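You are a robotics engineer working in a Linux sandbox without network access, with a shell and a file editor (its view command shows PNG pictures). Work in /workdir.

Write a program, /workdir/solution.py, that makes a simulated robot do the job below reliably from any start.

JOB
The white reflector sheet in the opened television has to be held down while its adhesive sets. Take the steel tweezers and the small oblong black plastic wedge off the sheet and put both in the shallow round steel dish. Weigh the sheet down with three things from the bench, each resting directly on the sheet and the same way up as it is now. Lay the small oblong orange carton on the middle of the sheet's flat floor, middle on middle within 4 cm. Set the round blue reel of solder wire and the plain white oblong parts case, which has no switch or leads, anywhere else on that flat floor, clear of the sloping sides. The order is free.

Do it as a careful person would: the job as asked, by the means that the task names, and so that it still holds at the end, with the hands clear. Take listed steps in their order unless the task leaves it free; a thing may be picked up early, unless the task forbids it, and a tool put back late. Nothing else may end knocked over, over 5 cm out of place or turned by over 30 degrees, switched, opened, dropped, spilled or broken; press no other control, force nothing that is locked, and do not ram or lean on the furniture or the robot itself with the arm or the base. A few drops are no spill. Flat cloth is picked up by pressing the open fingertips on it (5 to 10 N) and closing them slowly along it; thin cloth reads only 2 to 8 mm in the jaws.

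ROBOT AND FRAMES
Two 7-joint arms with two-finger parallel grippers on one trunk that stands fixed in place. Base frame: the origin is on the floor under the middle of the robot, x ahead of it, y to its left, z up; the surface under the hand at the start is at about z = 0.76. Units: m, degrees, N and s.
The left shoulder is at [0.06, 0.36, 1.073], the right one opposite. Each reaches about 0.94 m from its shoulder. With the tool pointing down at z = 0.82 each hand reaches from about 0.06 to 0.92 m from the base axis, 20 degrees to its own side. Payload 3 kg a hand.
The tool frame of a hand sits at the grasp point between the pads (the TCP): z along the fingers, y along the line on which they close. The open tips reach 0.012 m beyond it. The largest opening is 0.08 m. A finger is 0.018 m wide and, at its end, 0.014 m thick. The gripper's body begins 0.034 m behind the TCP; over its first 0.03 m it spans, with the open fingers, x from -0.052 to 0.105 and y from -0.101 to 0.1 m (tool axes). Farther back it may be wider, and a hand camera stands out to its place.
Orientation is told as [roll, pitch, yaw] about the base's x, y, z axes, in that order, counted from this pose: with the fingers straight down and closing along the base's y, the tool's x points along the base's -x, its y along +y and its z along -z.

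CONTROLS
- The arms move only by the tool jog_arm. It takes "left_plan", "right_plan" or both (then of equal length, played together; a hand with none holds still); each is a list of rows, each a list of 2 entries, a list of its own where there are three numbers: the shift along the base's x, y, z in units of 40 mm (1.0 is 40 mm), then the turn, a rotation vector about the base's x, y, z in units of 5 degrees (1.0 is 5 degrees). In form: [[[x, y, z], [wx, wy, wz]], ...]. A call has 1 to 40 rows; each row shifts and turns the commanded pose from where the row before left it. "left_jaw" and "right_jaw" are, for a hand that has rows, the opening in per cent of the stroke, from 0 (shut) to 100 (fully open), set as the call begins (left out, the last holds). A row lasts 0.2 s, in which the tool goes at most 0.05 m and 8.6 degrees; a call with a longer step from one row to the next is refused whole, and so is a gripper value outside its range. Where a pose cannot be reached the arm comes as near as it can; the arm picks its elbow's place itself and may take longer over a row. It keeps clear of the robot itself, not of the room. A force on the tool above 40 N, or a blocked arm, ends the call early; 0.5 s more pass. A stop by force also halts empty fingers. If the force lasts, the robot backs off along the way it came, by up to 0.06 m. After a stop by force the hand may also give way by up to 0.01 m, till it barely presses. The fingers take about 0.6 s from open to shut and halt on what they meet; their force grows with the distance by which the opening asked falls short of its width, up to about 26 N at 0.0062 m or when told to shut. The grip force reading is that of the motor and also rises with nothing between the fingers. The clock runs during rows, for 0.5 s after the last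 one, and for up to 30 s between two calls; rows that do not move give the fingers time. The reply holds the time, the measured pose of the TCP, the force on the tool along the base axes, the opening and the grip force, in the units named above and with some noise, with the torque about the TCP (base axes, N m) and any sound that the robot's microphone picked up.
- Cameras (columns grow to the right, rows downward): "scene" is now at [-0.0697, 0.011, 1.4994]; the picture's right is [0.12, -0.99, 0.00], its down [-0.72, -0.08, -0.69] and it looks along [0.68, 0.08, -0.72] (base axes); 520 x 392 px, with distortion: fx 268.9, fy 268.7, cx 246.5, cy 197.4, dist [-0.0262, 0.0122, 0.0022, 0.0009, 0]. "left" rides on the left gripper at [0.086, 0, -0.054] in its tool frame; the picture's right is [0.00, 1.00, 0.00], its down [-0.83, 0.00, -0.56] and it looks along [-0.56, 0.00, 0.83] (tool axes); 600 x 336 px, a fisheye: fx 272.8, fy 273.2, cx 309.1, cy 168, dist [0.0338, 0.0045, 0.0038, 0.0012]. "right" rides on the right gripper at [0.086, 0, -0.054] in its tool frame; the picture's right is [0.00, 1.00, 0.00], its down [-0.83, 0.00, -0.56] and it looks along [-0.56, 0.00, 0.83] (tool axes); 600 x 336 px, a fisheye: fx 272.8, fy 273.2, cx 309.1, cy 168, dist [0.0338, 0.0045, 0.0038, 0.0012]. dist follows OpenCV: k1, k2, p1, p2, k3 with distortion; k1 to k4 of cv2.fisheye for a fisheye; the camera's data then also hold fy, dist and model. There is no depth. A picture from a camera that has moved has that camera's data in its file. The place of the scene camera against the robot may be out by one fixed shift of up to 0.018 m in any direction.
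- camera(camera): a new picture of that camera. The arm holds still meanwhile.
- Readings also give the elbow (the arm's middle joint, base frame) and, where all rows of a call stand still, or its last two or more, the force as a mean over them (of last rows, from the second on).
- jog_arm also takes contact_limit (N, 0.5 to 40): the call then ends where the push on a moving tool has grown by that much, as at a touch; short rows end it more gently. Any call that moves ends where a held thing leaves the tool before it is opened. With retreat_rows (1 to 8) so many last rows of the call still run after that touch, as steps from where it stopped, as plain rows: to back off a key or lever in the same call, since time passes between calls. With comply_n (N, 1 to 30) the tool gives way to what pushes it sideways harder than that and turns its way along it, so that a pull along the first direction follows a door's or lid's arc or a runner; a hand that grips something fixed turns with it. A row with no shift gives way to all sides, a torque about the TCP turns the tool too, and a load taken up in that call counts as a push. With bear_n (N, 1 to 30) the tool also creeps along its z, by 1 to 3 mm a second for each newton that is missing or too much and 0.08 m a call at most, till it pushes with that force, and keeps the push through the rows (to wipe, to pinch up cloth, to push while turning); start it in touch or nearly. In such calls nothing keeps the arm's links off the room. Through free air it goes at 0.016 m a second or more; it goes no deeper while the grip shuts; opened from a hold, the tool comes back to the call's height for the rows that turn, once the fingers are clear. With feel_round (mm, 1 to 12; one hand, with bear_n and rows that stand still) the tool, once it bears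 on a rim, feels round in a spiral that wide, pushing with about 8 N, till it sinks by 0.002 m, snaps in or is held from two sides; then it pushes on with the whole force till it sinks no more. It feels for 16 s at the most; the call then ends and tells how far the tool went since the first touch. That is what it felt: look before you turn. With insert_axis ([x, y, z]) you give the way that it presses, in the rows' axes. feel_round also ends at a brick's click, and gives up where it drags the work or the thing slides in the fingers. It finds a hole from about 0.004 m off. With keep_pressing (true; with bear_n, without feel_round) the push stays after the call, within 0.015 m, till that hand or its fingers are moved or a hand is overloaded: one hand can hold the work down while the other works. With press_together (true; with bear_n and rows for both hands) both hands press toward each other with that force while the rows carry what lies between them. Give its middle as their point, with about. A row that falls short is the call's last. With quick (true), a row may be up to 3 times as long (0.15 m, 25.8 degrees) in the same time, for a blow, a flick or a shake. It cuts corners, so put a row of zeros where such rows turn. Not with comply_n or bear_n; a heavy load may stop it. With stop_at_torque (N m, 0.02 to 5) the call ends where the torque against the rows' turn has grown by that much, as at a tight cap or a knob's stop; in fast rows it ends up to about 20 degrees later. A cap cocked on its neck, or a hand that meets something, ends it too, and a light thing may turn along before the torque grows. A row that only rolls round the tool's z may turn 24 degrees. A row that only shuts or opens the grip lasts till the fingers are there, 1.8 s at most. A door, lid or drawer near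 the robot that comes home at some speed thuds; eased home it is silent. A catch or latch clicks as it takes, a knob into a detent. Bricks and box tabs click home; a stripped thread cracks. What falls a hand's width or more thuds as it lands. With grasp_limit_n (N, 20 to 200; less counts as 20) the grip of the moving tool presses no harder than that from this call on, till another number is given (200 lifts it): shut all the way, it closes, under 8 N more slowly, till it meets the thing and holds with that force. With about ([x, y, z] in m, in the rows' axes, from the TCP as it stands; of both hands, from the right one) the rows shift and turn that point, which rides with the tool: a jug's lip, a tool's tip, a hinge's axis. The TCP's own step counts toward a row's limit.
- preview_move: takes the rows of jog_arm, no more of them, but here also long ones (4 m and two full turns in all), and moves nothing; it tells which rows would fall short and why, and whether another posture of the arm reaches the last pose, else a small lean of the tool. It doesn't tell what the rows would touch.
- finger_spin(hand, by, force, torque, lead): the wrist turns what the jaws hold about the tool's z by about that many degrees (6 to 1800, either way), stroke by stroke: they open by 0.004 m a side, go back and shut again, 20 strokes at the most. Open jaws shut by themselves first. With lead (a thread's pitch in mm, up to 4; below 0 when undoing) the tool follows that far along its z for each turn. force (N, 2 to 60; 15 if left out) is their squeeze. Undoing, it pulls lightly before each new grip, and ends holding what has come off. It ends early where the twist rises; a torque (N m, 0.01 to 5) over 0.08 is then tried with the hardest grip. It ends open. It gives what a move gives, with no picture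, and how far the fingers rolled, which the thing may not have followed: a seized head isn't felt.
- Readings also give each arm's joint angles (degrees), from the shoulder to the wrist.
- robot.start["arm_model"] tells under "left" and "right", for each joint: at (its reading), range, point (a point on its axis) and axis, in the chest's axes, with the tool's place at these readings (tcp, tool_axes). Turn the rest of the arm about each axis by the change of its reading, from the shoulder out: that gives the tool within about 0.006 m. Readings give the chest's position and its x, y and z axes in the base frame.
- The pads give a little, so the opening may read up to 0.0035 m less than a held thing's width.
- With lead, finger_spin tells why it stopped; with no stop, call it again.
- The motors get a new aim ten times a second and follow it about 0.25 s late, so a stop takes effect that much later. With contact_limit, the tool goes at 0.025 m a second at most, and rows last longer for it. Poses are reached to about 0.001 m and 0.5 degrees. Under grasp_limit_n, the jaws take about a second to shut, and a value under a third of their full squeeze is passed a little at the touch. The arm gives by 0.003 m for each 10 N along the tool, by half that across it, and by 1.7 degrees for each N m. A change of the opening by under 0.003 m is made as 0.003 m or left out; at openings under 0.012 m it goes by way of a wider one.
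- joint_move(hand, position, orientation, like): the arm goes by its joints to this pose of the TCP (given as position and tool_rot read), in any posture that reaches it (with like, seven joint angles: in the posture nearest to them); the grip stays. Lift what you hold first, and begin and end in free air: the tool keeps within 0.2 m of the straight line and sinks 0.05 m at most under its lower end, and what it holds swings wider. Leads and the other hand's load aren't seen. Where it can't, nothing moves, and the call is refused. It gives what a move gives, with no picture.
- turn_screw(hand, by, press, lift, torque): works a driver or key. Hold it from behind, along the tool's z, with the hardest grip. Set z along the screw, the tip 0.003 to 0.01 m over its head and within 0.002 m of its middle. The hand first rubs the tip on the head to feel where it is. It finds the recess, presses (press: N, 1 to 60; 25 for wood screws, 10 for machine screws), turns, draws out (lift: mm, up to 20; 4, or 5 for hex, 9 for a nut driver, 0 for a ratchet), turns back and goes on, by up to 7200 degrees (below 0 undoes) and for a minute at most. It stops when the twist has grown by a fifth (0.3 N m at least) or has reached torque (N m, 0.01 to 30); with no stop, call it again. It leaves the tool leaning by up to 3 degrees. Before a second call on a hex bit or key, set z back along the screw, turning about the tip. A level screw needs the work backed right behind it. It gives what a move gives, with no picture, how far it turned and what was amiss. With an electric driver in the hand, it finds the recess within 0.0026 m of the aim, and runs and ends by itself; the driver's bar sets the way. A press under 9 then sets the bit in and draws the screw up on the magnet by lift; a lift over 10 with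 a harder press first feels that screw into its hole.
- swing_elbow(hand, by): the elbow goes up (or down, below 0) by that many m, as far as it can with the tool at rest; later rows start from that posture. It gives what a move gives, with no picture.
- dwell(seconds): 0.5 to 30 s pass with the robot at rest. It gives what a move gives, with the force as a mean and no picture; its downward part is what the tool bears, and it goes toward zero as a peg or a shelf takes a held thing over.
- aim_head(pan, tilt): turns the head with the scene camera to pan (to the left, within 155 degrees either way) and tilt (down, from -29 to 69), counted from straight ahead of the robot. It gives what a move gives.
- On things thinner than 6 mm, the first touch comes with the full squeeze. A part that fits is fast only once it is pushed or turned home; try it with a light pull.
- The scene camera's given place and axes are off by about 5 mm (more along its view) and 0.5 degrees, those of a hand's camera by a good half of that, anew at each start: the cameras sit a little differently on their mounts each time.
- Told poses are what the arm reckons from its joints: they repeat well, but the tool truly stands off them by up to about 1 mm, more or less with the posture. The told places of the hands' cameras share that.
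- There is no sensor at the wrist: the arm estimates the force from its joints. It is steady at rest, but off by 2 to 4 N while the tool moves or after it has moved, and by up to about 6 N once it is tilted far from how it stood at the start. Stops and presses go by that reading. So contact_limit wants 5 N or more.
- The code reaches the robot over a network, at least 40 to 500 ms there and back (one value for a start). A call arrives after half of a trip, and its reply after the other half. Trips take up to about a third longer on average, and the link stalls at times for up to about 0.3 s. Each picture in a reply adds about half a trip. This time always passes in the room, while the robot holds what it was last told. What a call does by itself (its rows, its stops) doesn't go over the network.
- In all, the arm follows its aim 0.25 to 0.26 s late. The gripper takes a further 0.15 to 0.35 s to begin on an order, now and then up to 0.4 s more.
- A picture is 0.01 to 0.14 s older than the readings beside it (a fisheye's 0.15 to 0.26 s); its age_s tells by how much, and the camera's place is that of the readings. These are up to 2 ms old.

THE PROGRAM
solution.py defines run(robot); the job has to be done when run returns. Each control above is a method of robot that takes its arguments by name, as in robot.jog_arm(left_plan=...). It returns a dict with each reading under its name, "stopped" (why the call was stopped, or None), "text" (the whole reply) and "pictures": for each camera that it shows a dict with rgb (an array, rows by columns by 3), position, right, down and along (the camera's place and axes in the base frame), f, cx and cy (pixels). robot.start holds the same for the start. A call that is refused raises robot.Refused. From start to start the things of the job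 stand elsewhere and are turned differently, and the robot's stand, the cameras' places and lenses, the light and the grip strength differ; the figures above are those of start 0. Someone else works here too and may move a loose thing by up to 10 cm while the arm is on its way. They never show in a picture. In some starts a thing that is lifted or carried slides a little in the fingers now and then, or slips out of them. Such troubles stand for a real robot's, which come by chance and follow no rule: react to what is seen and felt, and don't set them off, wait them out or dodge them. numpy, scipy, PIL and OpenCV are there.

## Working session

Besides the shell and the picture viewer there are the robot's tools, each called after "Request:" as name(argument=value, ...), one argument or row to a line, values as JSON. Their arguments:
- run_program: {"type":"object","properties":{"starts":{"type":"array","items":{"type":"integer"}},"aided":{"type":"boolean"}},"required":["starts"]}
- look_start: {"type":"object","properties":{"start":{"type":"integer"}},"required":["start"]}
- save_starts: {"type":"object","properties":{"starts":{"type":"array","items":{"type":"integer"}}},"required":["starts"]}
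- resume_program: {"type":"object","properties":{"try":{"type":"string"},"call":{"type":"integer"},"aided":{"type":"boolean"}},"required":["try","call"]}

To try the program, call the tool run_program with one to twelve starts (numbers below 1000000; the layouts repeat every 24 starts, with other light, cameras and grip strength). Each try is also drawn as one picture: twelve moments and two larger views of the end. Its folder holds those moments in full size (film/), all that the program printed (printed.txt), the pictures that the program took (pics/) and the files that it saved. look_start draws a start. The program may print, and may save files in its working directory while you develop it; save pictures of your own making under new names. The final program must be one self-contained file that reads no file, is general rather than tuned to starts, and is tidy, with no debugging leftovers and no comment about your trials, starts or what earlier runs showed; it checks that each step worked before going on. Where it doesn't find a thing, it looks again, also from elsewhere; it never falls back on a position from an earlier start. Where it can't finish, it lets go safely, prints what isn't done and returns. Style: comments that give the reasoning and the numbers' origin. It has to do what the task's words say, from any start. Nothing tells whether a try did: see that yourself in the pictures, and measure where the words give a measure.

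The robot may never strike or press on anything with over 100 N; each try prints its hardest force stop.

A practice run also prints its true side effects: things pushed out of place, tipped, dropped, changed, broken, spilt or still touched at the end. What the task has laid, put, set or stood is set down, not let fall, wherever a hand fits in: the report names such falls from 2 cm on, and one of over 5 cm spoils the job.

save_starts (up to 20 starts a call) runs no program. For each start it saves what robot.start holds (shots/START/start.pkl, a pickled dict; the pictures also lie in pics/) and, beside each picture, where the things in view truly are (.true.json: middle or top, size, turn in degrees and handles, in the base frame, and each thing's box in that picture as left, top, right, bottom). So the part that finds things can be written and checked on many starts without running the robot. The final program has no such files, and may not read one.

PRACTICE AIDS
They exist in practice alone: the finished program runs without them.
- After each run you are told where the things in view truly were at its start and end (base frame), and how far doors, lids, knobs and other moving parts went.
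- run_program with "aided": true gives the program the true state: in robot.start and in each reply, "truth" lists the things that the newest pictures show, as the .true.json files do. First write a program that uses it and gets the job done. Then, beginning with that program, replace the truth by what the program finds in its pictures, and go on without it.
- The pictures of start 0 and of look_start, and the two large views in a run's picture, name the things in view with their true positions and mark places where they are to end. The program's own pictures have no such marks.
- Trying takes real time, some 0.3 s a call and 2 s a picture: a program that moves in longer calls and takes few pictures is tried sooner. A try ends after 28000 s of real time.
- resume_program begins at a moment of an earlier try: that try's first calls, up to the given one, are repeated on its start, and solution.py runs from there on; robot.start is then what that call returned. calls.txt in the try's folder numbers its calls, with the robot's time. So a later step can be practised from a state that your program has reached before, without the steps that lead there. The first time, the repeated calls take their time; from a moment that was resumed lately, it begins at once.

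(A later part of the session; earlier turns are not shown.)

```bash
cd /workdir && cat src/colours.py src/b_vision.py
```

```text
# How much a pixel looks like each material, 0 to 1. The channels come scaled so
# that the sheet reads 1, which takes out most of the light's and the camera's
# cast. The limits are wide, as an overexposed camera shows no true white.

def orange(r, g, b):
    # A glint adds to all channels alike, so only their differences count. On the
    # way from red (0) to yellow (1) the carton lies at 0.25 and the wood at 0.45.
    hue = (g - b) / np.maximum(r - b, 0.01)
    return ramp(hue, 0.40, 0.33) * ramp(hue, 0.03, 0.12) * ramp(r - b, 0.15, 0.27)


def blue(r, g, b):
    # Flange: r/b 0.3 at b 0.7, paler where it shines. The blanket's stripes stay under b 0.3.
    return ramp(r / b, 0.80, 0.65) * ramp(b, 0.25, 0.40)


def grey(r, g, b):
    return ramp(np.abs(r - b) / g, 0.50, 0.35)


def white(r, g, b):
    return grey(r, g, b) * ramp(g, 0.40, 0.55)


def steel(r, g, b):
    # It mirrors the room, from 0.2 up. The black tester probe, as large as the tweezers, reads 0.1.
    return grey(r, g, b) * ramp(g, 0.13, 0.22)


def black(r, g, b):
    # 0.1 as a rule, but up to 0.7 where it shines.
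    return ramp(g, 0.85, 0.60) * ramp(np.abs(r - b), 0.18, 0.10)


# --------------------------------------------------------------------- seeing

DARK = 0.08                 # added before taking logarithms, or black would be all noise
# A thing in plain view scores 0.6 to 0.9, in glare or half hidden down to 0.3. Bare
# ground stays under that, and the closest look-alikes on the bench under 0.5.
FAINT, FAIR, SURE = 0.3, 0.4, 0.52


class Picture:
    """One camera picture, with its lens and its colours scaled to white."""

    def __init__(self, data, white=None, offset=(0, 0, 0)):
        self.data = data
        self.axes = np.array([data["right"], data["down"], data["along"]], float)
        self.position = data["position"] + offset @ self.axes
        rgb = np.asarray(data["rgb"], np.float32)
        if white is None:       # sheet or diffuser plate fill the brightest sixth of such a view
            light = rgb.sum(axis=2)
            white = np.median(rgb[light >= np.percentile(light, 84)], axis=0)
        self.white = white
        self.rgb = np.maximum(rgb / white, 0.01).astype(np.float32)
        self.valid = np.ones(rgb.shape[:2], np.uint8)
        self.plausible = anywhere       # how far what it shows at xy may be the thing looked for

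    def project(self, points):
        """Column and row of base-frame points, by OpenCV's two lens models."""
        x, y, z = np.moveaxis((points - self.position) @ self.axes.T, -1, 0)
        k = self.data["dist"]
        if self.data["model"] == "fisheye":
            off_axis = np.hypot(x, y) + 1e-9
            angle = np.arctan2(off_axis, z)
            scale = angle * np.polyval([k[3], k[2], k[1], k[0], 1], angle ** 2) / off_axis
            u, v = x * scale, y * scale
        else:
            x, y = x / np.maximum(z, 0.01), y / np.maximum(z, 0.01)
            r2 = np.minimum(x * x + y * y, 3.0)     # the polynomial holds only within the picture
            scale = np.polyval([k[4], k[1], k[0], 1], r2)
            u = x * scale + 2 * k[2] * x * y + k[3] * (r2 + 2 * x * x)
            v = y * scale + 2 * k[3] * x * y + k[2] * (r2 + 2 * y * y)
        return np.stack([self.data["cx"] + self.data["f"] * u,
                         self.data["cy"] + self.data["fy"] * v], axis=-1).astype(np.float32)

    def hide_hand(self, pose, opening):
        """Mark the fingers and the fisheye's dark corners as no evidence."""
        rows, columns = np.indices(self.valid.shape)
        self.valid[np.hypot(columns - self.data["cx"], rows - self.data["cy"]) > 1.1 * self.data["f"]] = 0
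        pad = product((-0.009, 0.009), (0.0, 0.014), (-0.009, 0.012))
        shank = product((-0.009, 0.009), ((0.006, 0.0), (0.016, 0.0), (0.010, -0.04), (0.027, -0.04)))
        for corners in (list(pad), [(x, y, z) for x, (y, z) in shank]):
            for side in (-1, 1):
                pixels = self.project(pose.to_base(np.add(corners, [0, opening / 2, 0]) * [1, side, 1]))
                cv2.fillConvexPoly(self.valid, cv2.convexHull(pixels.round().astype(np.int32)), 0)

    def aim(self, z):
        """Where the camera's axis meets the level z."""
        return (self.position + self.axes[2] * (z - self.position[2]) / self.axes[2, 2])[:2]

    def sample(self, xy, z):
        """Colour at a 2-D array of points, and whether the picture shows each."""
        pixels = self.project(np.dstack([xy, np.broadcast_to(z, xy.shape[:2])]))
        return (cv2.remap(self.rgb, pixels, None, cv2.INTER_LINEAR, borderMode=cv2.BORDER_REPLICATE),
                cv2.remap(self.valid, pixels, None, cv2.INTER_NEAREST).astype(np.float32))

    def levelled(self, place):
        """The picture as if the camera had been turned along with a slanted place until that lay level."""
        picture, back = copy(self), swing(-place.lean)
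        picture.position = place.position + back.apply(self.position - place.position)
        picture.axes = back.apply(self.axes)
        return picture


def camera_offset(picture, pose, opening):
    """How far a hand camera sits off its told place, in its own axes.

    That may be 0.01, as much as the dish has room to spare. The fingers serve
    as a gauge: each dark pad meets its light shank in a bent seam, which shows
    whatever lies behind it.
    """
    tip, bend, back = np.array([[0.009, 0.0093, 0.0085], [0.009, 0.0093, -0.0056], [-0.009, 0.0074, -0.0074]])
    seam = np.vstack([np.linspace(tip, bend, 14)[1:-1], np.linspace(bend, back, 14)[1:-1]]) + [0, opening / 2, 0]
    to_shank = np.repeat([[0, 1, 0], [0, 0.3, -1]], 12, axis=0)
    light = np.log(picture.rgb.mean(axis=2) + 0.02)

    def contrast(shifts, depth, side):
        lines = (pose.to_base((seam + way * depth * to_shank) * [1, side, 1]) for way in (1, -1))
        shank, pad = (cv2.remap(light, picture.project(line - shifts[:, None]), None, cv2.INTER_LINEAR)
                      for line in lines)
        return np.clip(shank - pad, -1, 1).mean(axis=1)

    best = np.zeros(3)
    for step, count in ((0.0015, 10), (0.0006, 3), (0.0002, 3)):
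        shifts = best + step * np.array(list(product(range(-count, count + 1), repeat=3)))
        scores = np.mean([contrast(shifts, *both) for both in product((0.0003, 0.0006, 0.0012), (-1, 1))], axis=0)
        best = shifts[scores.argmax()]
    # The shank is over twice as light as the pad. Without that, the told place stands.
    return picture.axes @ best if scores.max() > 0.4 else np.zeros(3)


def grid(low, high, cell):
    """Points from corner to corner; rows run along the base's x, columns along its y."""
    return np.dstack(np.meshgrid(*(np.arange(a, b, cell) for a, b in zip(low, high)), indexing="ij"))


def placed(local, poses):
    """Local points (n, 2) for each of the poses (m, 4: x, y, yaw, scale), as (m, n, 2)."""
    cos, sin = unit(poses[:, 2:3]) * poses[:, 3:]
    return np.dstack([poses[:, :1] + cos * local[:, 0] - sin * local[:, 1],
                      poses[:, 1:2] + sin * local[:, 0] + cos * local[:, 1]])


def climb(score, place, shift, turn, rounds):
    """Refine a place on ever finer grids; score rates an array of poses.

    The size is refined too, by up to 3 %: from close by, a thing that lies
    0.003 higher than reckoned looks that much larger.
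    """
    best = np.append(place.xy, [place.yaw, 1.0])
    steps = np.array(list(product(range(-2, 3), range(-2, 3), range(-1, 2) if turn else [0], range(-1, 2))))
    for fineness in 0.6 ** np.arange(rounds):
        poses = best + steps * [shift, shift, turn, 0.013] * fineness
        scores = score(poses)
        best = poses[scores.argmax()]
    return Place(best[:2], float(best[2]), score=float(scores.max()))


def sheet_scores(picture, poses, depths):
    """The share of the sheet's outline that is white within and black without.

    The frame reads under 0.2 of the sheet; the wood round the diffuser plate,
    which is as large and as white, reads about 0.6 in red.
    """
    points, normals = edge_points(oblong(*2 * SHEET_HALF), 0.03, 1)
    total = 0
    for depth in depths:
        inner, seen_in = picture.sample(placed(points[:, 0] - depth * normals, poses), SHEET_EDGE_Z)
        outer, seen_out = picture.sample(placed(points[:, 0] + depth * normals, poses), SHEET_EDGE_Z)
        light, dark = inner.min(axis=2), outer.max(axis=2)
        total += (ramp(light, 0.3, 0.5) * ramp(dark / light, 0.6, 0.3) * seen_in * seen_out).mean(axis=1)
    return total / len(depths)


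def fit_sheet(picture, guess):
    place = climb(lambda poses: sheet_scores(picture, poses, (0.008, 0.02, 0.04)), guess, 0.015, 3.5, 3)
    place = climb(lambda poses: sheet_scores(picture, poses, (0.003, 0.006, 0.01)), place, 0.004, 0.8, 4)
    return place if place.score > 0.35 else None    # an arm may hide half of it


def find_sheet(picture):
    """Try the sheet everywhere on the bench, then refine the best few."""
    poses = np.array(list(product(np.arange(0.25, 0.9, 0.03), np.arange(-0.7, 0.7, 0.03), range(0, 180, 10), [1])))
    scores = np.concatenate([sheet_scores(picture, part, (0.025,)) for part in np.array_split(poses, 10)])
    fits = [fit_sheet(picture, Place(pose[:2], pose[2])) for pose in poses[np.argsort(-scores)[:6]]]
    return max(filter(None, fits), key=lambda place: place.score, default=None)


def likely_places(picture, thing, surface, xy, radius, yaws=range(0, 360, 6)):
    """The best few places for the thing's top, from a picture rectified at its height.

    An edge counts by its direction rather than its strength, since that of the
    white case on the white sheet is a step of only 3 %. Doubling the angle
    makes opposite steps agree, and lets cloth and wood grain cancel out.
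    """
    def allowed(points):
        return surface.holds(points) & (norm(points - xy) < radius)

    coarse = grid(xy - radius, xy + radius, 0.005)
    coarse = coarse[allowed(coarse) & (picture.sample(coarse, surface.z(coarse) + thing.height)[1] > 0)]
    if not len(coarse):
        return []
    margin = thing.length / 2 + 0.008
    points = grid(coarse.min(axis=0) - margin, coarse.max(axis=0) + margin, 0.001)
    rgb, seen = picture.sample(points, surface.z(points) + thing.height)
    rgb = cv2.GaussianBlur(rgb, (0, 0), 1.0)
    dx, dy = np.gradient(np.log(rgb + DARK), axis=(0, 1))
    weight = seen / ((dx * dx + dy * dy).sum(axis=2) + (0.8 * thing.faint) ** 2)
    layers = [(dx * dx - dy * dy).sum(axis=2) * weight, (2 * dx * dy).sum(axis=2) * weight,
              thing.colour(*np.moveaxis(rgb, 2, 0)) * seen * picture.plausible(points)]
    # From here on a cell is 0.002.
    *edges, colour = [cv2.GaussianBlur(layer, (0, 0), 1.2)[::2, ::2].astype(np.float32) for layer in layers]
    points = points[::2, ::2]
    rim, normals = edge_points(thing.outline, 0.001, 1)
    reach = round(margin / 0.002)
    best, best_yaw = np.zeros(colour.shape), np.zeros(colour.shape)
    for yaw in sorted({yaw % max(thing.period, 1) for yaw in yaws}):
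        frame = Place(np.zeros(2), yaw)
        cells = (frame.to_base(rim[:, 0]) / 0.002).round().astype(np.int32) + reach
        nx, ny = frame.to_base(normals).T
        kernels = np.zeros((3, 2 * reach + 1, 2 * reach + 1), np.float32)
        np.add.at(kernels[0], tuple(cells.T), (nx * nx - ny * ny) / len(rim))
        np.add.at(kernels[1], tuple(cells.T), 2 * nx * ny / len(rim))
        cv2.fillPoly(kernels[2], [cells[:, ::-1]], 1.0)
        score = (sum(cv2.filter2D(layer, -1, kernel) for layer, kernel in zip(edges, kernels))
                 * ramp(cv2.filter2D(colour, -1, kernels[2] / kernels[2].sum()), 0.0, 0.7))
        best_yaw[score > best] = yaw
        best = np.maximum(best, score)
    best *= allowed(points)
    places = []
    while len(places) < 8 and best.max() > (places[0].score / 2 if places else 0.08):
        peak = np.unravel_index(best.argmax(), best.shape)
        places.append(Place(points[peak], best_yaw[peak], score=best[peak]))
        # Only so much is ruled out sideways: beside a shadow lies the thing that casts it.
        best[(np.abs(places[-1].to_local(points)) < [thing.length / 3, thing.width / 2]).all(axis=2)] = 0
    return places


def outline_scores(picture, thing, surface, poses):
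    """How sharply an even face ends all along the thing's edges, 0 to 1.

    On each piece of an edge, the step across it is set against the step just
    inside it. Texture, soft shadows and noise give about the same for both.
    Each end is rated apart from the sides, or part of any stripe would pass.
    """
    middle = poses[:, :2].mean(axis=0)
    pixel = norm(np.append(middle, surface.z(middle)) - picture.position) / picture.data["f"]
    depths = np.array([-3, -1, 1]) * max(1.2 * pixel, 0.0009)
    total = 0
    for outline, height in thing.edges:
        points, normals = edge_points(outline, 0.013, 5)
        local = points + depths[:, None, None, None] * normals[:, None]
        local[..., 1] *= local[..., 1] * points[..., 1] > 0     # in a thin point, no deeper than its middle
        xy = placed(local.reshape(-1, 2), poses)
        rgb, seen = picture.sample(xy, surface.z(xy) + height)
        deep, inner, outer = np.log(rgb.reshape(len(poses), 3, -1, 5, 3).mean(axis=3) + DARK).swapaxes(0, 1)
        step, clutter = norm(outer - inner), norm(inner - deep) + thing.faint
        pieces = np.sqrt(np.maximum(step - clutter, 0) / (step + clutter))
        pieces = np.where(seen.reshape(len(poses), 3, -1, 5).all(axis=(1, 3)), pieces, 0.2)
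        facing = np.column_stack([np.abs(normals[:, 1]), np.maximum(normals[:, :1] * [1, -1], 0)])
        sides, front, back = (pieces @ facing / facing.sum(axis=0)).T
        total += sides * (0.6 + 0.4 * front) * (0.6 + 0.4 * back)
    return total / len(thing.edges)


def face_score(picture, thing, surface, place):
    """How well the top of a thing at place has its colour, as a factor for its outline's score."""
    half = np.array([thing.length, thing.width]) * 0.36     # within the outline, even a round one
    inside = place.to_base(grid(-half, half, 0.001))
    rgb, seen = picture.sample(inside, surface.z(inside) + thing.height)
    score = ramp((thing.colour(*np.moveaxis(rgb, 2, 0)) * seen * picture.plausible(inside)).mean(), 0.1, 0.6)
    if thing is CASE:
        # It is plain: fine lines stay under 2 %, against 8 % and more on a meter's dial or the tester.
        light = np.log(rgb.mean(axis=2))
        lines = cv2.GaussianBlur(light, (0, 0), 3.0) - cv2.GaussianBlur(light, (0, 0), 1.0)
        score *= ramp(np.percentile(lines * cv2.erode(seen, np.ones((9, 9))), 97), 0.07, 0.035)
    if thing is WEDGE and surface.z(place.xy) > BENCH_Z:
        # On sheet and dish, light ground comes within 0.018 of each end; a dark slot or shadow goes on.
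        strip = place.to_base(grid([-0.034, -0.014], [0.034, 0.014], 0.001))
        light = picture.sample(strip, surface.z(place.xy) + thing.height)[0].mean(axis=2)
        lighter = np.log(cv2.blur(light, (3, 3)) / np.percentile(rgb.mean(axis=2), 25))
        darkest = lighter[:, 7:-7].min(axis=1)
        beside = max(np.median(lighter[:, [0, -1]]), 0.2)
        score *= ramp(min(darkest[:18].max(), darkest[-18:].max()) / beside, 0.45, 0.65)
    elif thing is WEDGE:
        score *= 1.5    # on the dark blanket, its outline scores only two thirds as much
    place.dev = (0, place.score, score, np.median(rgb.reshape(-1,3),axis=0), surface.z(place.to_base(thing.outline))+thing.height) #DEV
    return float(score)


def fit_thing(picture, thing, surface, guess):
    """Refine a likely place. Its score then stands for both outline and colour."""
    def scores(poses):
        return outline_scores(picture, thing, surface, poses)

    turn = 0.25 / thing.length if thing.period else 0     # moves the ends by 0.002
    place = climb(scores, guess, 0.0012, turn, 3)
    # The long sides say little about where the ends are, or which end is which.
    starts = np.array([[*place.to_base([along, 0]), place.yaw + flip, 1] for along, flip in product(
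        np.linspace(-0.25, 0.25, 61) * thing.length, (0, 180) if thing.period == 360 else (0,))])
    start = starts[scores(starts).argmax()]
    place = climb(scores, Place(start[:2], start[2]), 0.0012, turn, 5)
    place.z = float(surface.z(place.xy))
    place.score *= face_score(picture, thing, surface, place)
    return place


def fit_toppled_reel(picture, surface, xy, radius):
    """The reel on its side has no flat top. It shows as two blue arcs with the grey winding between them."""
    flange, winding = REEL.width / 2, 0.022     # radii
    apart = REEL.height / 2 - 0.0015            # from its middle to that of a flange

    def blueness(points, height):
        rgb, seen = picture.sample(points, surface.z(points) + height)
        return blue(*np.moveaxis(rgb, 2, 0)) * seen

    def arc(poses, along, size, angles):
        across, up = size * unit(np.asarray(angles))
        return blueness(placed(np.insert(across[:, None], 0, along, axis=1), poses), flange + up).mean(axis=1)

    def scores(poses):
        rims = np.prod([arc(poses, side * apart, flange - 0.0005, range(10, 171, 10)) for side in (-1, 1)], axis=0)
        between = arc(poses, 0.0, winding, range(50, 131, 10))
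        # An upright reel has such arcs too, but its face then reaches far beyond them.
        beyond = np.max([arc(poses, side * 0.019, flange, range(0, 360, 15)) for side in (-1, 1)], axis=0)
        return np.sqrt(rims) * (1 - between) * ramp(beyond, 0.7, 0.45)

    points = grid(xy - radius, xy + radius, 0.002)
    amount = cv2.GaussianBlur(blueness(points, 1.5 * flange), (0, 0), 10) * surface.holds(points)
    middle = points[np.unravel_index(amount.argmax(), amount.shape)]
    poses = np.array([[*spot, yaw, 1] for spot, yaw in product(
        grid(middle - 0.02, middle + 0.021, 0.002).reshape(-1, 2), range(0, 180, 6))])
    start = poses[scores(poses).argmax()]
    place = climb(scores, Place(start[:2], start[2]), 0.0008, 3.0, 3)
    return replace(place, z=float(surface.z(place.xy)))


def ground_changes(bench, before, after, unseen):
    """A function of xy: how far the ground differs there between two pictures from one pose, 0 to 1.

    The blanket's stripes are as dark and as narrow as the wedge. Only this tells them from it.
    Ground that the pictures do not show gets the value unseen.
    """
    corner = before.aim(BENCH_Z) - 0.3
    points = grid(corner, corner + 0.6, 0.001)
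    (now, _), (then, seen) = (view.sample(points, bench.ground(points)) for view in (after, before))
    now, then = (np.log(cv2.GaussianBlur(rgb, (0, 0), 1.5) + 0.03) for rgb in (now, then))
    # What differs over a width of 0.03 and more is a shadow.
    now -= (cv2.medianBlur(np.clip(128 + 80 * (now - then), 0, 255).astype(np.uint8), 31) - 128.0) / 80
    # The two pictures may lie 0.001 apart. Brightness counts for less than hue, as it goes with the light.
    steps = (now - np.roll(then, shift, (0, 1)) for shift in product((-1, 0, 1), repeat=2))
    change = np.min([norm(step - 0.7 * step.mean(axis=2, keepdims=True)) for step in steps], axis=0)
    change = np.where(seen, ramp(change, 0.04, 0.10), unseen).astype(np.float32)    # grain alone makes 0.03

    def changed(xy):
        cells = ((xy - corner) / 0.001)[..., ::-1].astype(np.float32)
        # All the floor counts, as a thing may fall back to where it lay.
        return np.maximum(cv2.remap(change, cells, None, cv2.INTER_NEAREST, borderValue=unseen),
                          bench.within(FLOOR_HALF - 0.015, xy))

    return changed


def flat_fits(picture, thing, bench, xy, radius, expected):
    """The likely places of a thing that lies flat, refined."""
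    for surface in bench.surfaces(thing, picture.position):
        if thing is TOPPLED[REEL]:
            fits = [fit_toppled_reel(picture, surface, xy, radius)]
        else:
            guesses = likely_places(picture, thing, surface, xy, radius)
            if expected and surface.holds(expected.xy):
                guesses.append(expected)
            fits = [fit_thing(picture, thing, surface, guess) for guess in guesses]
        yield from (place for place in fits if surface.holds(place.xy))


def on_slant(slant, place):
    """A place found in a levelled picture, taken back to the slant."""
    x, y, z = slant.to_space(slant.to_local(place.xy))
    return Place(np.array([x, y]), place.yaw, z, slant.lean, place.score)


def fit_slanted(picture, thing, bench, place):
    """Refine a place on uneven ground: each fit tells better how the thing rests, and so where it is."""
    fits = []
    for _ in range(3):
        slant = bench.rest(thing, place)
        # Start from where the line of sight to its top meets the new slant.
        view = picture.levelled(slant)
        sight = swing(-slant.lean).apply(place.to_space([0, 0], thing.height) - picture.position)
        xy = (view.position + sight * (slant.z + thing.height - view.position[2]) / sight[2])[:2]
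        place = on_slant(slant, fit_thing(view, thing, level(slant.z), Place(xy, place.yaw)))
        place.scale = 1; place.dev = (1, place.score, 1, np.zeros(3), place.to_space(thing.outline, thing.height)[:, 2]) #DEV
        fits.append(place)
    return max(fits[1:], key=lambda fit: fit.score)


def slanted_guesses(picture, thing, bench, xy):
    """The best few places round xy for a thing that fell on the frame, a sloping side or another thing."""
    guesses = []
    for spot, yaw in product(grid(xy - 0.1, xy + 0.11, 0.025).reshape(-1, 2), range(0, 180 if thing.period else 1, 45)):
        slant = Place(spot, yaw)
        if np.ptp(bench.top(slant.to_base(edge_points(thing.outline, 0.004, 1)[0]), [thing])) > 0.005:
            slant = bench.rest(thing, slant)
            yaws = [yaw + turn + flip for turn in range(-21, 22, 6) for flip in (0, 180)]
            guesses += [on_slant(slant, place) for place in
                        likely_places(picture.levelled(slant), thing, level(slant.z), spot, 0.02, yaws)[:1]]
    return sorted(guesses, key=lambda place: -place.score)[:8]


def find_thing(picture, thing, bench, xy, radius, least=FAIR, expected=None):
    """The place within radius of xy that best shows the thing, or None.

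    It has to score least, but less near the place where the thing is expected:
    a look-alike would hardly lie just there.
    """
    def needed(place):
        return np.interp(norm(place.xy - expected.xy), (0.008, 0.03), (FAINT, least)) if expected else least

    if thing in SMALL and thing in bench.astray:
        picture = copy(picture)
        picture.plausible = bench.changed
    places = list(flat_fits(picture, thing, bench, xy, radius, expected))
    last = bench.at.get(thing)
    if last and (norm(last.lean) > 1 or thing in bench.astray):
        places.append(fit_slanted(picture, thing, bench, last))
    if thing in bench.astray and all(place.score < 0.65 for place in places):    # this search is slow
        places += [fit_slanted(picture, thing, bench, guess)
                   for guess in slanted_guesses(picture, thing, bench, bench.astray[thing])]
    bench.fits = places #DEV
    return max((p for p in places if p.score > needed(p)), key=lambda place: place.score, default=None)
```

```bash
cd /workdir && cp solution.py solution_v2.py && rm -rf src_030 && cp -r src src_030 && md5sum solution.py
```

```text
da655c9a12c9ef61277584a359a7fb82  solution.py
```

Request:
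run_program(
  starts=[96,97,98,99,100,101,102,103,104,105,106,107],
)

```text
start 96: the program ran to its end; ended at 322 s after 196 calls; force stops 0; side effects: none; picture: runs/030_start96/film.png
truly, at the start (base frame, m): steel tweezers middle [0.389, 0.192, 0.773], turned -4.0 degrees; steel screw dish middle [0.456, -0.195, 0.774], turned 179.0 degrees; black plastic wedge middle [0.398, 0.081, 0.777], turned -94.0 degrees; orange carton middle [0.908, 0.144, 0.775], turned -81.0 degrees; backlight pan of the television top [0.395, 0.3, 0.773], turned -90.0 degrees; white parts case middle [0.325, -0.223, 0.777], turned 136.0 degrees; reel of solder wire middle [0.468, -0.344, 0.773], turned -35.0 degrees; red probe of the LED tester middle [0.55, -0.173, 0.766], turned -98.0 degrees; black probe of the LED tester middle [0.58, -0.173, 0.766], turned -98.0 degrees; heart pattern blanket middle [0.585, 0.193, 0.761], its own corners [[0.21, 0.683, 0.761], [0.21, -0.265, 0.761], [0.96, -0.265, 0.761], [0.96, 0.532, 0.761]], 100% lying open; black lead of the LED tester middle [0.591, 0.279, 0.764]; sprung leg of the steel tweezers middle [0.388, 0.192, 0.776], turned to 3.4 degrees (shut 0.0, open 4.0); red lead of the LED tester middle [0.581, 0.294, 0.764]; white reflector sheet middle [0.401, 0.299, 0.782], its own corners [[0.201, 0.648, 0.809], [0.201, -0.048, 0.809], [0.602, -0.048, 0.808], [0.602, 0.648, 0.808]], 100% lying open; opened television middle [0.4, 0.298, 0.788], turned -90.0 degrees; black stand foot of the television middle [0.664, 0.429, 0.768], turned -164.0 degrees
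truly, at the end (base frame, m): steel tweezers middle [0.452, -0.217, 0.781], turned -98.0 degrees; steel screw dish middle [0.455, -0.195, 0.774], turned 179.0 degrees; black plastic wedge middle [0.441, -0.195, 0.77], turned -99.0 degrees; orange carton middle [0.392, 0.302, 0.785], turned -90.0 degrees; backlight pan of the television top [0.395, 0.3, 0.773], turned -90.0 degrees; white parts case middle [0.395, 0.483, 0.786], turned 90.0 degrees; reel of solder wire middle [0.394, 0.09, 0.785], turned -38.0 degrees; red lead of the multimeter middle [0.389, 0.689, 0.758]; black lead of the multimeter middle [0.349, 0.688, 0.746]; white diffuser plate middle [0.585, -0.595, 0.761], turned 0.0 degrees; LED strip tester middle [0.682, 0.633, 0.78], turned -92.0 degrees; range dial of the multimeter middle [0.691, 0.83, 0.809], turned to -0.0 degrees (shut -180.0, open 180.0); black stand foot of the television middle [0.664, 0.429, 0.768], turned -164.0 degrees; white reflector sheet middle [0.402, 0.3, 0.782], its own corners [[0.202, 0.649, 0.808], [0.202, -0.047, 0.808], [0.602, -0.047, 0.809], [0.603, 0.649, 0.809]], 100% lying open; opened television middle [0.4, 0.299, 0.788], turned -90.0 degrees
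truly, parts that move: sprung leg of the steel tweezers turns from 0 (shut) to 4 (open) degrees: 3.4 at the start, 3.4 to 3.4 on the way, 3.4 at the end; red rocker switch of the LED tester turns from -12 (shut) to 12 (open) degrees: -12 at the start, -12 to -12 on the way, -12 at the end; range dial of the multimeter turns from -180 (shut) to 180 (open) degrees: -0 at the start, -0 to -0 on the way, -0 at the end; top drawer of the chest slides from 0 (shut) to 380 (open) mm: 0 at the start, 0 to 0 on the way, 0 at the end
Note: the reel of solder wire slipped out of the fingers.
Done: tweezers and wedge are in the dish; carton, reel and case rest on the sheet.
Not known: whether the reel of solder wire turned over in its fall. Its two faces look alike.

start 97: the program ran to its end; ended at 251 s after 164 calls; force stops 0; side effects: none; picture: runs/030_start97/film.png
truly, at the start (base frame, m): steel tweezers middle [0.389, 0.242, 0.773], turned -4.0 degrees; steel screw dish middle [0.454, -0.153, 0.774], turned -90.0 degrees; black plastic wedge middle [0.398, 0.13, 0.777], turned -90.0 degrees; orange carton middle [0.716, 0.336, 0.775], turned -51.0 degrees; backlight pan of the television top [0.395, 0.35, 0.773], turned -90.0 degrees; white parts case middle [0.272, -0.138, 0.777], turned -48.0 degrees; reel of solder wire middle [0.39, -0.262, 0.773], turned -88.0 degrees; white reflector sheet middle [0.401, 0.349, 0.782], its own corners [[0.201, 0.698, 0.809], [0.201, 0.002, 0.809], [0.602, 0.002, 0.808], [0.602, 0.698, 0.808]], 100% lying open; opened television middle [0.4, 0.348, 0.788], turned -90.0 degrees; red lead of the LED tester middle [0.581, 0.344, 0.764]; black lead of the LED tester middle [0.591, 0.329, 0.764];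 sprung leg of the steel tweezers middle [0.388, 0.242, 0.776], turned to 3.4 degrees (shut 0.0, open 4.0); heart pattern blanket middle [0.585, 0.243, 0.761], its own corners [[0.21, 0.733, 0.761], [0.21, -0.215, 0.761], [0.96, -0.215, 0.761], [0.96, 0.582, 0.761]], 100% lying open; red probe of the LED tester middle [0.55, -0.123, 0.766], turned -98.0 degrees; black probe of the LED tester middle [0.58, -0.123, 0.766], turned -98.0 degrees; black stand foot of the television middle [0.664, 0.479, 0.768], turned -164.0 degrees
truly, at the end (base frame, m): steel tweezers middle [0.446, -0.178, 0.781], turned -90.0 degrees; steel screw dish middle [0.454, -0.154, 0.774], turned -90.0 degrees; black plastic wedge middle [0.465, -0.155, 0.77], turned -91.0 degrees; orange carton middle [0.394, 0.348, 0.785], turned -89.0 degrees; backlight pan of the television top [0.395, 0.35, 0.773], turned -90.0 degrees; white parts case middle [0.394, 0.528, 0.786], turned -90.0 degrees; reel of solder wire middle [0.397, 0.137, 0.785], turned -88.0 degrees; red lead of the multimeter middle [0.389, 0.739, 0.758]; white diffuser plate middle [0.585, -0.545, 0.761], turned 0.0 degrees; black lead of the multimeter middle [0.349, 0.738, 0.746]; white reflector sheet middle [0.402, 0.349, 0.782], its own corners [[0.201, 0.698, 0.809], [0.201, 0.002, 0.808], [0.602, 0.002, 0.809], [0.602, 0.698, 0.809]], 100% lying open; LED strip tester middle [0.682, 0.683, 0.78], turned -92.0 degrees; opened television middle [0.4, 0.348, 0.788], turned -90.0 degrees; black stand foot of the television middle [0.664, 0.479, 0.768], turned -164.0 degrees; red lead of the LED tester middle [0.581, 0.344, 0.764]
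truly, parts that move: sprung leg of the steel tweezers turns from 0 (shut) to 4 (open) degrees: 3.4 at the start, 2.9 to 3.6 on the way, 3.4 at the end; red rocker switch of the LED tester turns from -12 (shut) to 12 (open) degrees: -12 at the start, -12 to -12 on the way, -12 at the end; top drawer of the chest slides from 0 (shut) to 380 (open) mm: 0 at the start, 0 to 0 on the way, 0 at the end
Done: tweezers and wedge are in the dish; carton, reel and case rest on the sheet.

start 98: the program ran to its end; ended at 263 s after 170 calls; force stops 0; side effects: none; picture: runs/030_start98/film.png
truly, at the start (base frame, m): steel tweezers middle [0.389, 0.142, 0.773], turned -4.0 degrees; steel screw dish middle [0.26, -0.295, 0.774], turned 178.0 degrees; black plastic wedge middle [0.398, 0.03, 0.777], turned -83.0 degrees; orange carton middle [0.702, -0.032, 0.775], turned 165.0 degrees; backlight pan of the television top [0.395, 0.25, 0.773], turned -90.0 degrees; white parts case middle [0.457, -0.289, 0.777], turned -169.0 degrees; reel of solder wire middle [0.414, -0.403, 0.773], turned 22.0 degrees; heart pattern blanket middle [0.585, 0.143, 0.761], its own corners [[0.21, 0.633, 0.761], [0.21, -0.315, 0.761], [0.96, -0.315, 0.761], [0.96, 0.482, 0.761]], 100% lying open; black lead of the LED tester middle [0.591, 0.229, 0.764]; red lead of the LED tester middle [0.581, 0.244, 0.764]; sprung leg of the steel tweezers middle [0.388, 0.142, 0.776], turned to 3.4 degrees (shut 0.0, open 4.0); red probe of the LED tester middle [0.55, -0.222, 0.766], turned -98.0 degrees; black probe of the LED tester middle [0.58, -0.222, 0.766], turned -98.0 degrees; white reflector sheet middle [0.401, 0.249, 0.782], its own corners [[0.201, 0.598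, 0.809], [0.201, -0.098, 0.809], [0.602, -0.098, 0.808], [0.602, 0.598, 0.808]], 100% lying open; opened television middle [0.4, 0.248, 0.788], turned -90.0 degrees; black stand foot of the television middle [0.664, 0.379, 0.768], turned -164.0 degrees
truly, at the end (base frame, m): steel tweezers middle [0.251, -0.318, 0.781], turned -90.0 degrees; steel screw dish middle [0.259, -0.294, 0.774], turned 178.0 degrees; black plastic wedge middle [0.269, -0.299, 0.77], turned -91.0 degrees; orange carton middle [0.395, 0.243, 0.785], turned 90.0 degrees; backlight pan of the television top [0.395, 0.25, 0.773], turned -90.0 degrees; white parts case middle [0.396, 0.427, 0.786], turned -90.0 degrees; reel of solder wire middle [0.394, 0.037, 0.785], turned 66.0 degrees; red probe of the multimeter middle [0.372, 0.654, 0.764], turned 0.0 degrees; red lead of the multimeter middle [0.389, 0.639, 0.758]; black lead of the multimeter middle [0.349, 0.638, 0.746]; white diffuser plate middle [0.585, -0.645, 0.761], turned 0.0 degrees; LED strip tester middle [0.682, 0.583, 0.78], turned -92.0 degrees; range dial of the multimeter middle [0.691, 0.78, 0.809], turned to -0.0 degrees (shut -180.0, open 180.0)
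truly, parts that move: sprung leg of the steel tweezers turns from 0 (shut) to 4 (open) degrees: 3.4 at the start, 3.4 to 3.4 on the way, 3.4 at the end; range dial of the multimeter turns from -180 (shut) to 180 (open) degrees: -0 at the start, -0 to -0 on the way, -0 at the end; red rocker switch of the LED tester turns from -12 (shut) to 12 (open) degrees: -12 at the start, -12 to -12 on the way, -12 at the end; top drawer of the chest slides from 0 (shut) to 380 (open) mm: 0 at the start, 0 to 0 on the way, 0 at the end
Done: tweezers and wedge are in the dish; carton, reel and case rest on the sheet.

start 99: the program ran to its end; ended at 341 s after 177 calls; force stops 0; side effects: none; picture: runs/030_start99/film.png
truly, at the start (base frame, m): steel tweezers middle [0.388, -0.108, 0.773], turned -4.0 degrees; steel screw dish middle [0.677, -0.509, 0.774], turned 80.0 degrees; black plastic wedge middle [0.397, -0.22, 0.777], turned -87.0 degrees; orange carton middle [0.92, -0.193, 0.775], turned -144.0 degrees; backlight pan of the television top [0.395, 0.0, 0.773], turned -90.0 degrees; white parts case middle [0.316, -0.528, 0.777], turned -83.0 degrees; reel of solder wire middle [0.527, -0.608, 0.773], turned -39.0 degrees; white reflector sheet middle [0.401, -0.001, 0.782], its own corners [[0.201, 0.348, 0.809], [0.201, -0.348, 0.809], [0.602, -0.348, 0.808], [0.602, 0.348, 0.808]], 100% lying open; opened television middle [0.4, -0.002, 0.788], turned -90.0 degrees; sprung leg of the steel tweezers middle [0.388, -0.108, 0.776], turned to 3.4 degrees (shut 0.0, open 4.0); heart pattern blanket middle [0.585, -0.107, 0.761], its own corners [[0.21, 0.383, 0.761], [0.21, -0.565, 0.761], [0.96, -0.565, 0.761], [0.96, 0.232, 0.761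]], 100% lying open; red lead of the LED tester middle [0.581, -0.006, 0.764]; red probe of the LED tester middle [0.55, -0.473, 0.766], turned -98.0 degrees; black lead of the LED tester middle [0.591, -0.021, 0.764]; black probe of the LED tester middle [0.58, -0.473, 0.766], turned -98.0 degrees; black stand foot of the television middle [0.664, 0.129, 0.768], turned -164.0 degrees
truly, at the end (base frame, m): steel tweezers middle [0.673, -0.49, 0.781], turned 93.0 degrees; steel screw dish middle [0.677, -0.512, 0.774], turned 80.0 degrees; black plastic wedge middle [0.689, -0.511, 0.771], turned -90.0 degrees; orange carton middle [0.394, 0.002, 0.785], turned -90.0 degrees; backlight pan of the television top [0.395, 0.0, 0.773], turned -90.0 degrees; white parts case middle [0.394, 0.182, 0.786], turned -90.0 degrees; reel of solder wire middle [0.392, -0.205, 0.785], turned -54.0 degrees; red probe of the LED tester middle [0.55, -0.473, 0.766], turned -98.0 degrees; black probe of the LED tester middle [0.58, -0.473, 0.766], turned -98.0 degrees; red probe of the multimeter middle [0.373, 0.404, 0.764], turned 0.0 degrees; range dial of the multimeter middle [0.691, 0.53, 0.809], turned to -0.0 degrees (shut -180.0, open 180.0); red lead of the multimeter middle [0.389, 0.389, 0.758]; grey stand base cover middle [0.485, 0.606, 0.68], turned -90.0 degrees; television speaker middle [0.41, 0.696, 0.689], turned -63.0 degrees; yellow wire cap middle [0.636, 0.484, 0.763], turned -90.0 degrees; sprung leg of the steel tweezers middle [0.673, -0.492, 0.784], turned to 3.4 degrees (shut 0.0, open 4.0)
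truly, parts that move: sprung leg of the steel tweezers turns from 0 (shut) to 4 (open) degrees: 3.4 at the start, 0.3 to 3.6 on the way, 3.4 at the end; range dial of the multimeter turns from -180 (shut) to 180 (open) degrees: -0 at the start, -0 to -0 on the way, -0 at the end; red rocker switch of the LED tester turns from -12 (shut) to 12 (open) degrees: -12 at the start, -12 to -12 on the way, -12 at the end
Done: tweezers and wedge are in the dish; carton, reel and case rest on the sheet.

start 100: the program ran to its end; ended at 313 s after 188 calls; force stops 0; side effects: none; picture: runs/030_start100/film.png
truly, at the start (base frame, m): steel tweezers middle [0.439, 0.242, 0.773], turned -4.0 degrees; steel screw dish middle [0.502, -0.122, 0.774], turned -154.0 degrees; black plastic wedge middle [0.448, 0.13, 0.777], turned -91.0 degrees; orange carton middle [0.88, 0.311, 0.775], turned 58.0 degrees; backlight pan of the television top [0.445, 0.35, 0.773], turned -90.0 degrees; white parts case middle [0.321, -0.102, 0.777], turned 84.0 degrees; reel of solder wire middle [0.499, -0.269, 0.773], turned -9.0 degrees; white reflector sheet middle [0.451, 0.349, 0.782], its own corners [[0.251, 0.698, 0.809], [0.251, 0.002, 0.809], [0.652, 0.002, 0.808], [0.652, 0.698, 0.808]], 100% lying open; opened television middle [0.45, 0.348, 0.788], turned -90.0 degrees; red lead of the LED tester middle [0.631, 0.344, 0.764]; black lead of the LED tester middle [0.641, 0.329, 0.764]; sprung leg of the steel tweezers middle [0.438, 0.242, 0.776], turned to 3.4 degrees (shut 0.0, open 4.0); red probe of the LED tester middle [0.6, -0.123, 0.766], turned -98.0 degrees; heart pattern blanket middle [0.635, 0.243, 0.761], its own corners [[0.26,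 0.733, 0.761], [0.26, -0.215, 0.761], [1.01, -0.215, 0.761], [1.01, 0.582, 0.761]], 100% lying open; black probe of the LED tester middle [0.63, -0.123, 0.766], turned -98.0 degrees; black stand foot of the television middle [0.714, 0.479, 0.768], turned -164.0 degrees
truly, at the end (base frame, m): steel tweezers middle [0.506, -0.146, 0.781], turned -100.0 degrees; steel screw dish middle [0.503, -0.122, 0.774], turned -154.0 degrees; black plastic wedge middle [0.493, -0.126, 0.77], turned -90.0 degrees; orange carton middle [0.443, 0.347, 0.785], turned 90.0 degrees; backlight pan of the television top [0.445, 0.35, 0.773], turned -90.0 degrees; white parts case middle [0.443, 0.526, 0.786], turned 90.0 degrees; reel of solder wire middle [0.444, 0.138, 0.785], turned 20.0 degrees; red lead of the multimeter middle [0.439, 0.739, 0.758]; black lead of the multimeter middle [0.399, 0.738, 0.746]; white diffuser plate middle [0.635, -0.545, 0.761], turned 0.0 degrees; white reflector sheet middle [0.452, 0.349, 0.782], its own corners [[0.251, 0.697, 0.809], [0.252, 0.001, 0.808], [0.653, 0.002, 0.809], [0.652, 0.698, 0.808]], 100% lying open; opened television middle [0.45, 0.348, 0.788], turned -90.0 degrees; LED strip tester middle [0.732, 0.683, 0.78], turned -92.0 degrees; black stand foot of the television middle [0.714, 0.479, 0.768], turned -164.0 degrees
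truly, parts that move: sprung leg of the steel tweezers turns from 0 (shut) to 4 (open) degrees: 3.4 at the start, 3.4 to 3.4 on the way, 3.4 at the end; red rocker switch of the LED tester turns from -12 (shut) to 12 (open) degrees: -12 at the start, -12 to -12 on the way, -12 at the end; top drawer of the chest slides from 0 (shut) to 380 (open) mm: 0 at the start, 0 to 0 on the way, 0 at the end; second drawer of the chest slides from 0 (shut) to 380 (open) mm: 0 at the start, 0 to 0 on the way, 0 at the end
Done: tweezers and wedge are in the dish; carton, reel and case rest on the sheet.

start 101: the program ran to its end; ended at 354 s after 231 calls; force stops 0; side effects: none; picture: runs/030_start101/film.png
truly, at the start (base frame, m): steel tweezers middle [0.389, 0.142, 0.773], turned -4.0 degrees; steel screw dish middle [0.463, -0.217, 0.774], turned 176.0 degrees; black plastic wedge middle [0.398, 0.03, 0.777], turned -91.0 degrees; orange carton middle [0.8, -0.08, 0.775], turned 10.0 degrees; backlight pan of the television top [0.395, 0.25, 0.773], turned -90.0 degrees; white parts case middle [0.31, -0.174, 0.777], turned -174.0 degrees; reel of solder wire middle [0.497, -0.399, 0.773], turned 38.0 degrees; red probe of the LED tester middle [0.55, -0.222, 0.766], turned -98.0 degrees; black probe of the LED tester middle [0.58, -0.222, 0.766], turned -98.0 degrees; white reflector sheet middle [0.401, 0.249, 0.782], its own corners [[0.201, 0.598, 0.809], [0.201, -0.098, 0.809], [0.602, -0.098, 0.808], [0.602, 0.598, 0.808]], 100% lying open; sprung leg of the steel tweezers middle [0.388, 0.142, 0.776], turned to 3.4 degrees (shut 0.0, open 4.0); opened television middle [0.4, 0.248, 0.788], turned -90.0 degrees; heart pattern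 blanket middle [0.585, 0.143, 0.761], its own corners [[0.21, 0.633, 0.761], [0.21, -0.315, 0.761], [0.96, -0.315, 0.761], [0.96, 0.482, 0.761]], 100% lying open; black lead of the LED tester middle [0.591, 0.229, 0.764]; red lead of the LED tester middle [0.581, 0.244, 0.764]; black stand foot of the television middle [0.664, 0.379, 0.768], turned -164.0 degrees
truly, at the end (base frame, m): steel tweezers middle [0.46, -0.24, 0.781], turned -96.0 degrees; steel screw dish middle [0.462, -0.218, 0.774], turned 174.0 degrees; black plastic wedge middle [0.451, -0.217, 0.77], turned -102.0 degrees; orange carton middle [0.391, 0.247, 0.785], turned 89.0 degrees; backlight pan of the television top [0.395, 0.25, 0.773], turned -90.0 degrees; white parts case middle [0.394, 0.43, 0.786], turned -90.0 degrees; reel of solder wire middle [0.392, 0.04, 0.785], turned 78.0 degrees; red lead of the multimeter middle [0.389, 0.639, 0.758]; black lead of the multimeter middle [0.349, 0.638, 0.746]; white diffuser plate middle [0.585, -0.645, 0.761], turned 0.0 degrees; LED strip tester middle [0.682, 0.583, 0.78], turned -92.0 degrees; range dial of the multimeter middle [0.691, 0.78, 0.809], turned to -0.0 degrees (shut -180.0, open 180.0)
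truly, parts that move: sprung leg of the steel tweezers turns from 0 (shut) to 4 (open) degrees: 3.4 at the start, 3.1 to 3.6 on the way, 3.4 at the end; range dial of the multimeter turns from -180 (shut) to 180 (open) degrees: -0 at the start, -0 to -0 on the way, -0 at the end; red rocker switch of the LED tester turns from -12 (shut) to 12 (open) degrees: -12 at the start, -12 to -12 on the way, -12 at the end; top drawer of the chest slides from 0 (shut) to 380 (open) mm: 0 at the start, 0 to 0 on the way, 0 at the end
Note: the white parts case slipped out of the fingers.
Note: the reel of solder wire slipped out of the fingers.
Note: the reel of solder wire slipped out of the fingers.
Note: the reel of solder wire slipped out of the fingers.
Done: tweezers and wedge are in the dish; carton, reel and case rest on the sheet.
Not known: whether the white parts case turned over in its fall. Its two faces look alike.
Not known: whether the reel of solder wire turned over in its fall. Its two faces look alike.

start 102: the program ran to its end; ended at 285 s after 164 calls; force stops 0; side effects: none; picture: runs/030_start102/film.png
truly, at the start (base frame, m): steel tweezers middle [0.389, 0.192, 0.773], turned -4.0 degrees; steel screw dish middle [0.448, -0.177, 0.774], turned 38.0 degrees; black plastic wedge middle [0.398, 0.08, 0.777], turned -90.0 degrees; orange carton middle [0.74, -0.01, 0.775], turned 131.0 degrees; backlight pan of the television top [0.395, 0.3, 0.773], turned -90.0 degrees; white parts case middle [0.273, -0.252, 0.777], turned 160.0 degrees; reel of solder wire middle [0.412, -0.301, 0.773], turned -83.0 degrees; sprung leg of the steel tweezers middle [0.388, 0.192, 0.776], turned to 3.4 degrees (shut 0.0, open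 4.0); heart pattern blanket middle [0.585, 0.193, 0.761], its own corners [[0.21, 0.683, 0.761], [0.21, -0.265, 0.761], [0.96, -0.265, 0.761], [0.96, 0.532, 0.761]], 100% lying open; black probe of the LED tester middle [0.58, -0.173, 0.766], turned -98.0 degrees; red probe of the LED tester middle [0.55, -0.173, 0.766], turned -98.0 degrees; white reflector sheet middle [0.401, 0.299, 0.782], its own corners [[0.201, 0.648, 0.809], [0.201, -0.048, 0.809], [0.602, -0.048, 0.808], [0.602, 0.648, 0.808]], 100% lying open; black lead of the LED tester middle [0.591, 0.279, 0.764]; opened television middle [0.4, 0.298, 0.788], turned -90.0 degrees; red lead of the LED tester middle [0.581, 0.294, 0.764]; black stand foot of the television middle [0.664, 0.429, 0.768], turned -164.0 degrees
truly, at the end (base frame, m): steel tweezers middle [0.439, -0.202, 0.781], turned -90.0 degrees; steel screw dish middle [0.448, -0.178, 0.774], turned 38.0 degrees; black plastic wedge middle [0.46, -0.179, 0.77], turned -90.0 degrees; orange carton middle [0.392, 0.296, 0.785], turned 90.0 degrees; backlight pan of the television top [0.395, 0.3, 0.773], turned -90.0 degrees; white parts case middle [0.393, 0.483, 0.786], turned 90.0 degrees; reel of solder wire middle [0.392, 0.089, 0.785], turned -114.0 degrees; red lead of the multimeter middle [0.389, 0.689, 0.758]; black lead of the multimeter middle [0.349, 0.688, 0.746]; white diffuser plate middle [0.585, -0.595, 0.761], turned 0.0 degrees; LED strip tester middle [0.682, 0.633, 0.78], turned -92.0 degrees; range dial of the multimeter middle [0.691, 0.83, 0.809], turned to -0.0 degrees (shut -180.0, open 180.0); black stand foot of the television middle [0.664, 0.429, 0.768], turned -164.0 degrees; white reflector sheet middle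 [0.401, 0.3, 0.782], its own corners [[0.201, 0.649, 0.808], [0.201, -0.046, 0.809], [0.601, -0.047, 0.808], [0.602, 0.649, 0.809]], 100% lying open; opened television middle [0.4, 0.299, 0.788], turned -90.0 degrees
truly, parts that move: sprung leg of the steel tweezers turns from 0 (shut) to 4 (open) degrees: 3.4 at the start, 3.4 to 3.6 on the way, 3.4 at the end; red rocker switch of the LED tester turns from -12 (shut) to 12 (open) degrees: -12 at the start, -12 to -12 on the way, -12 at the end; range dial of the multimeter turns from -180 (shut) to 180 (open) degrees: -0 at the start, -0 to -0 on the way, -0 at the end; top drawer of the chest slides from 0 (shut) to 380 (open) mm: 0 at the start, 0 to 0 on the way, 0 at the end; second drawer of the chest slides from 0 (shut) to 380 (open) mm: 0 at the start, 0 to 0 on the way, 0 at the end
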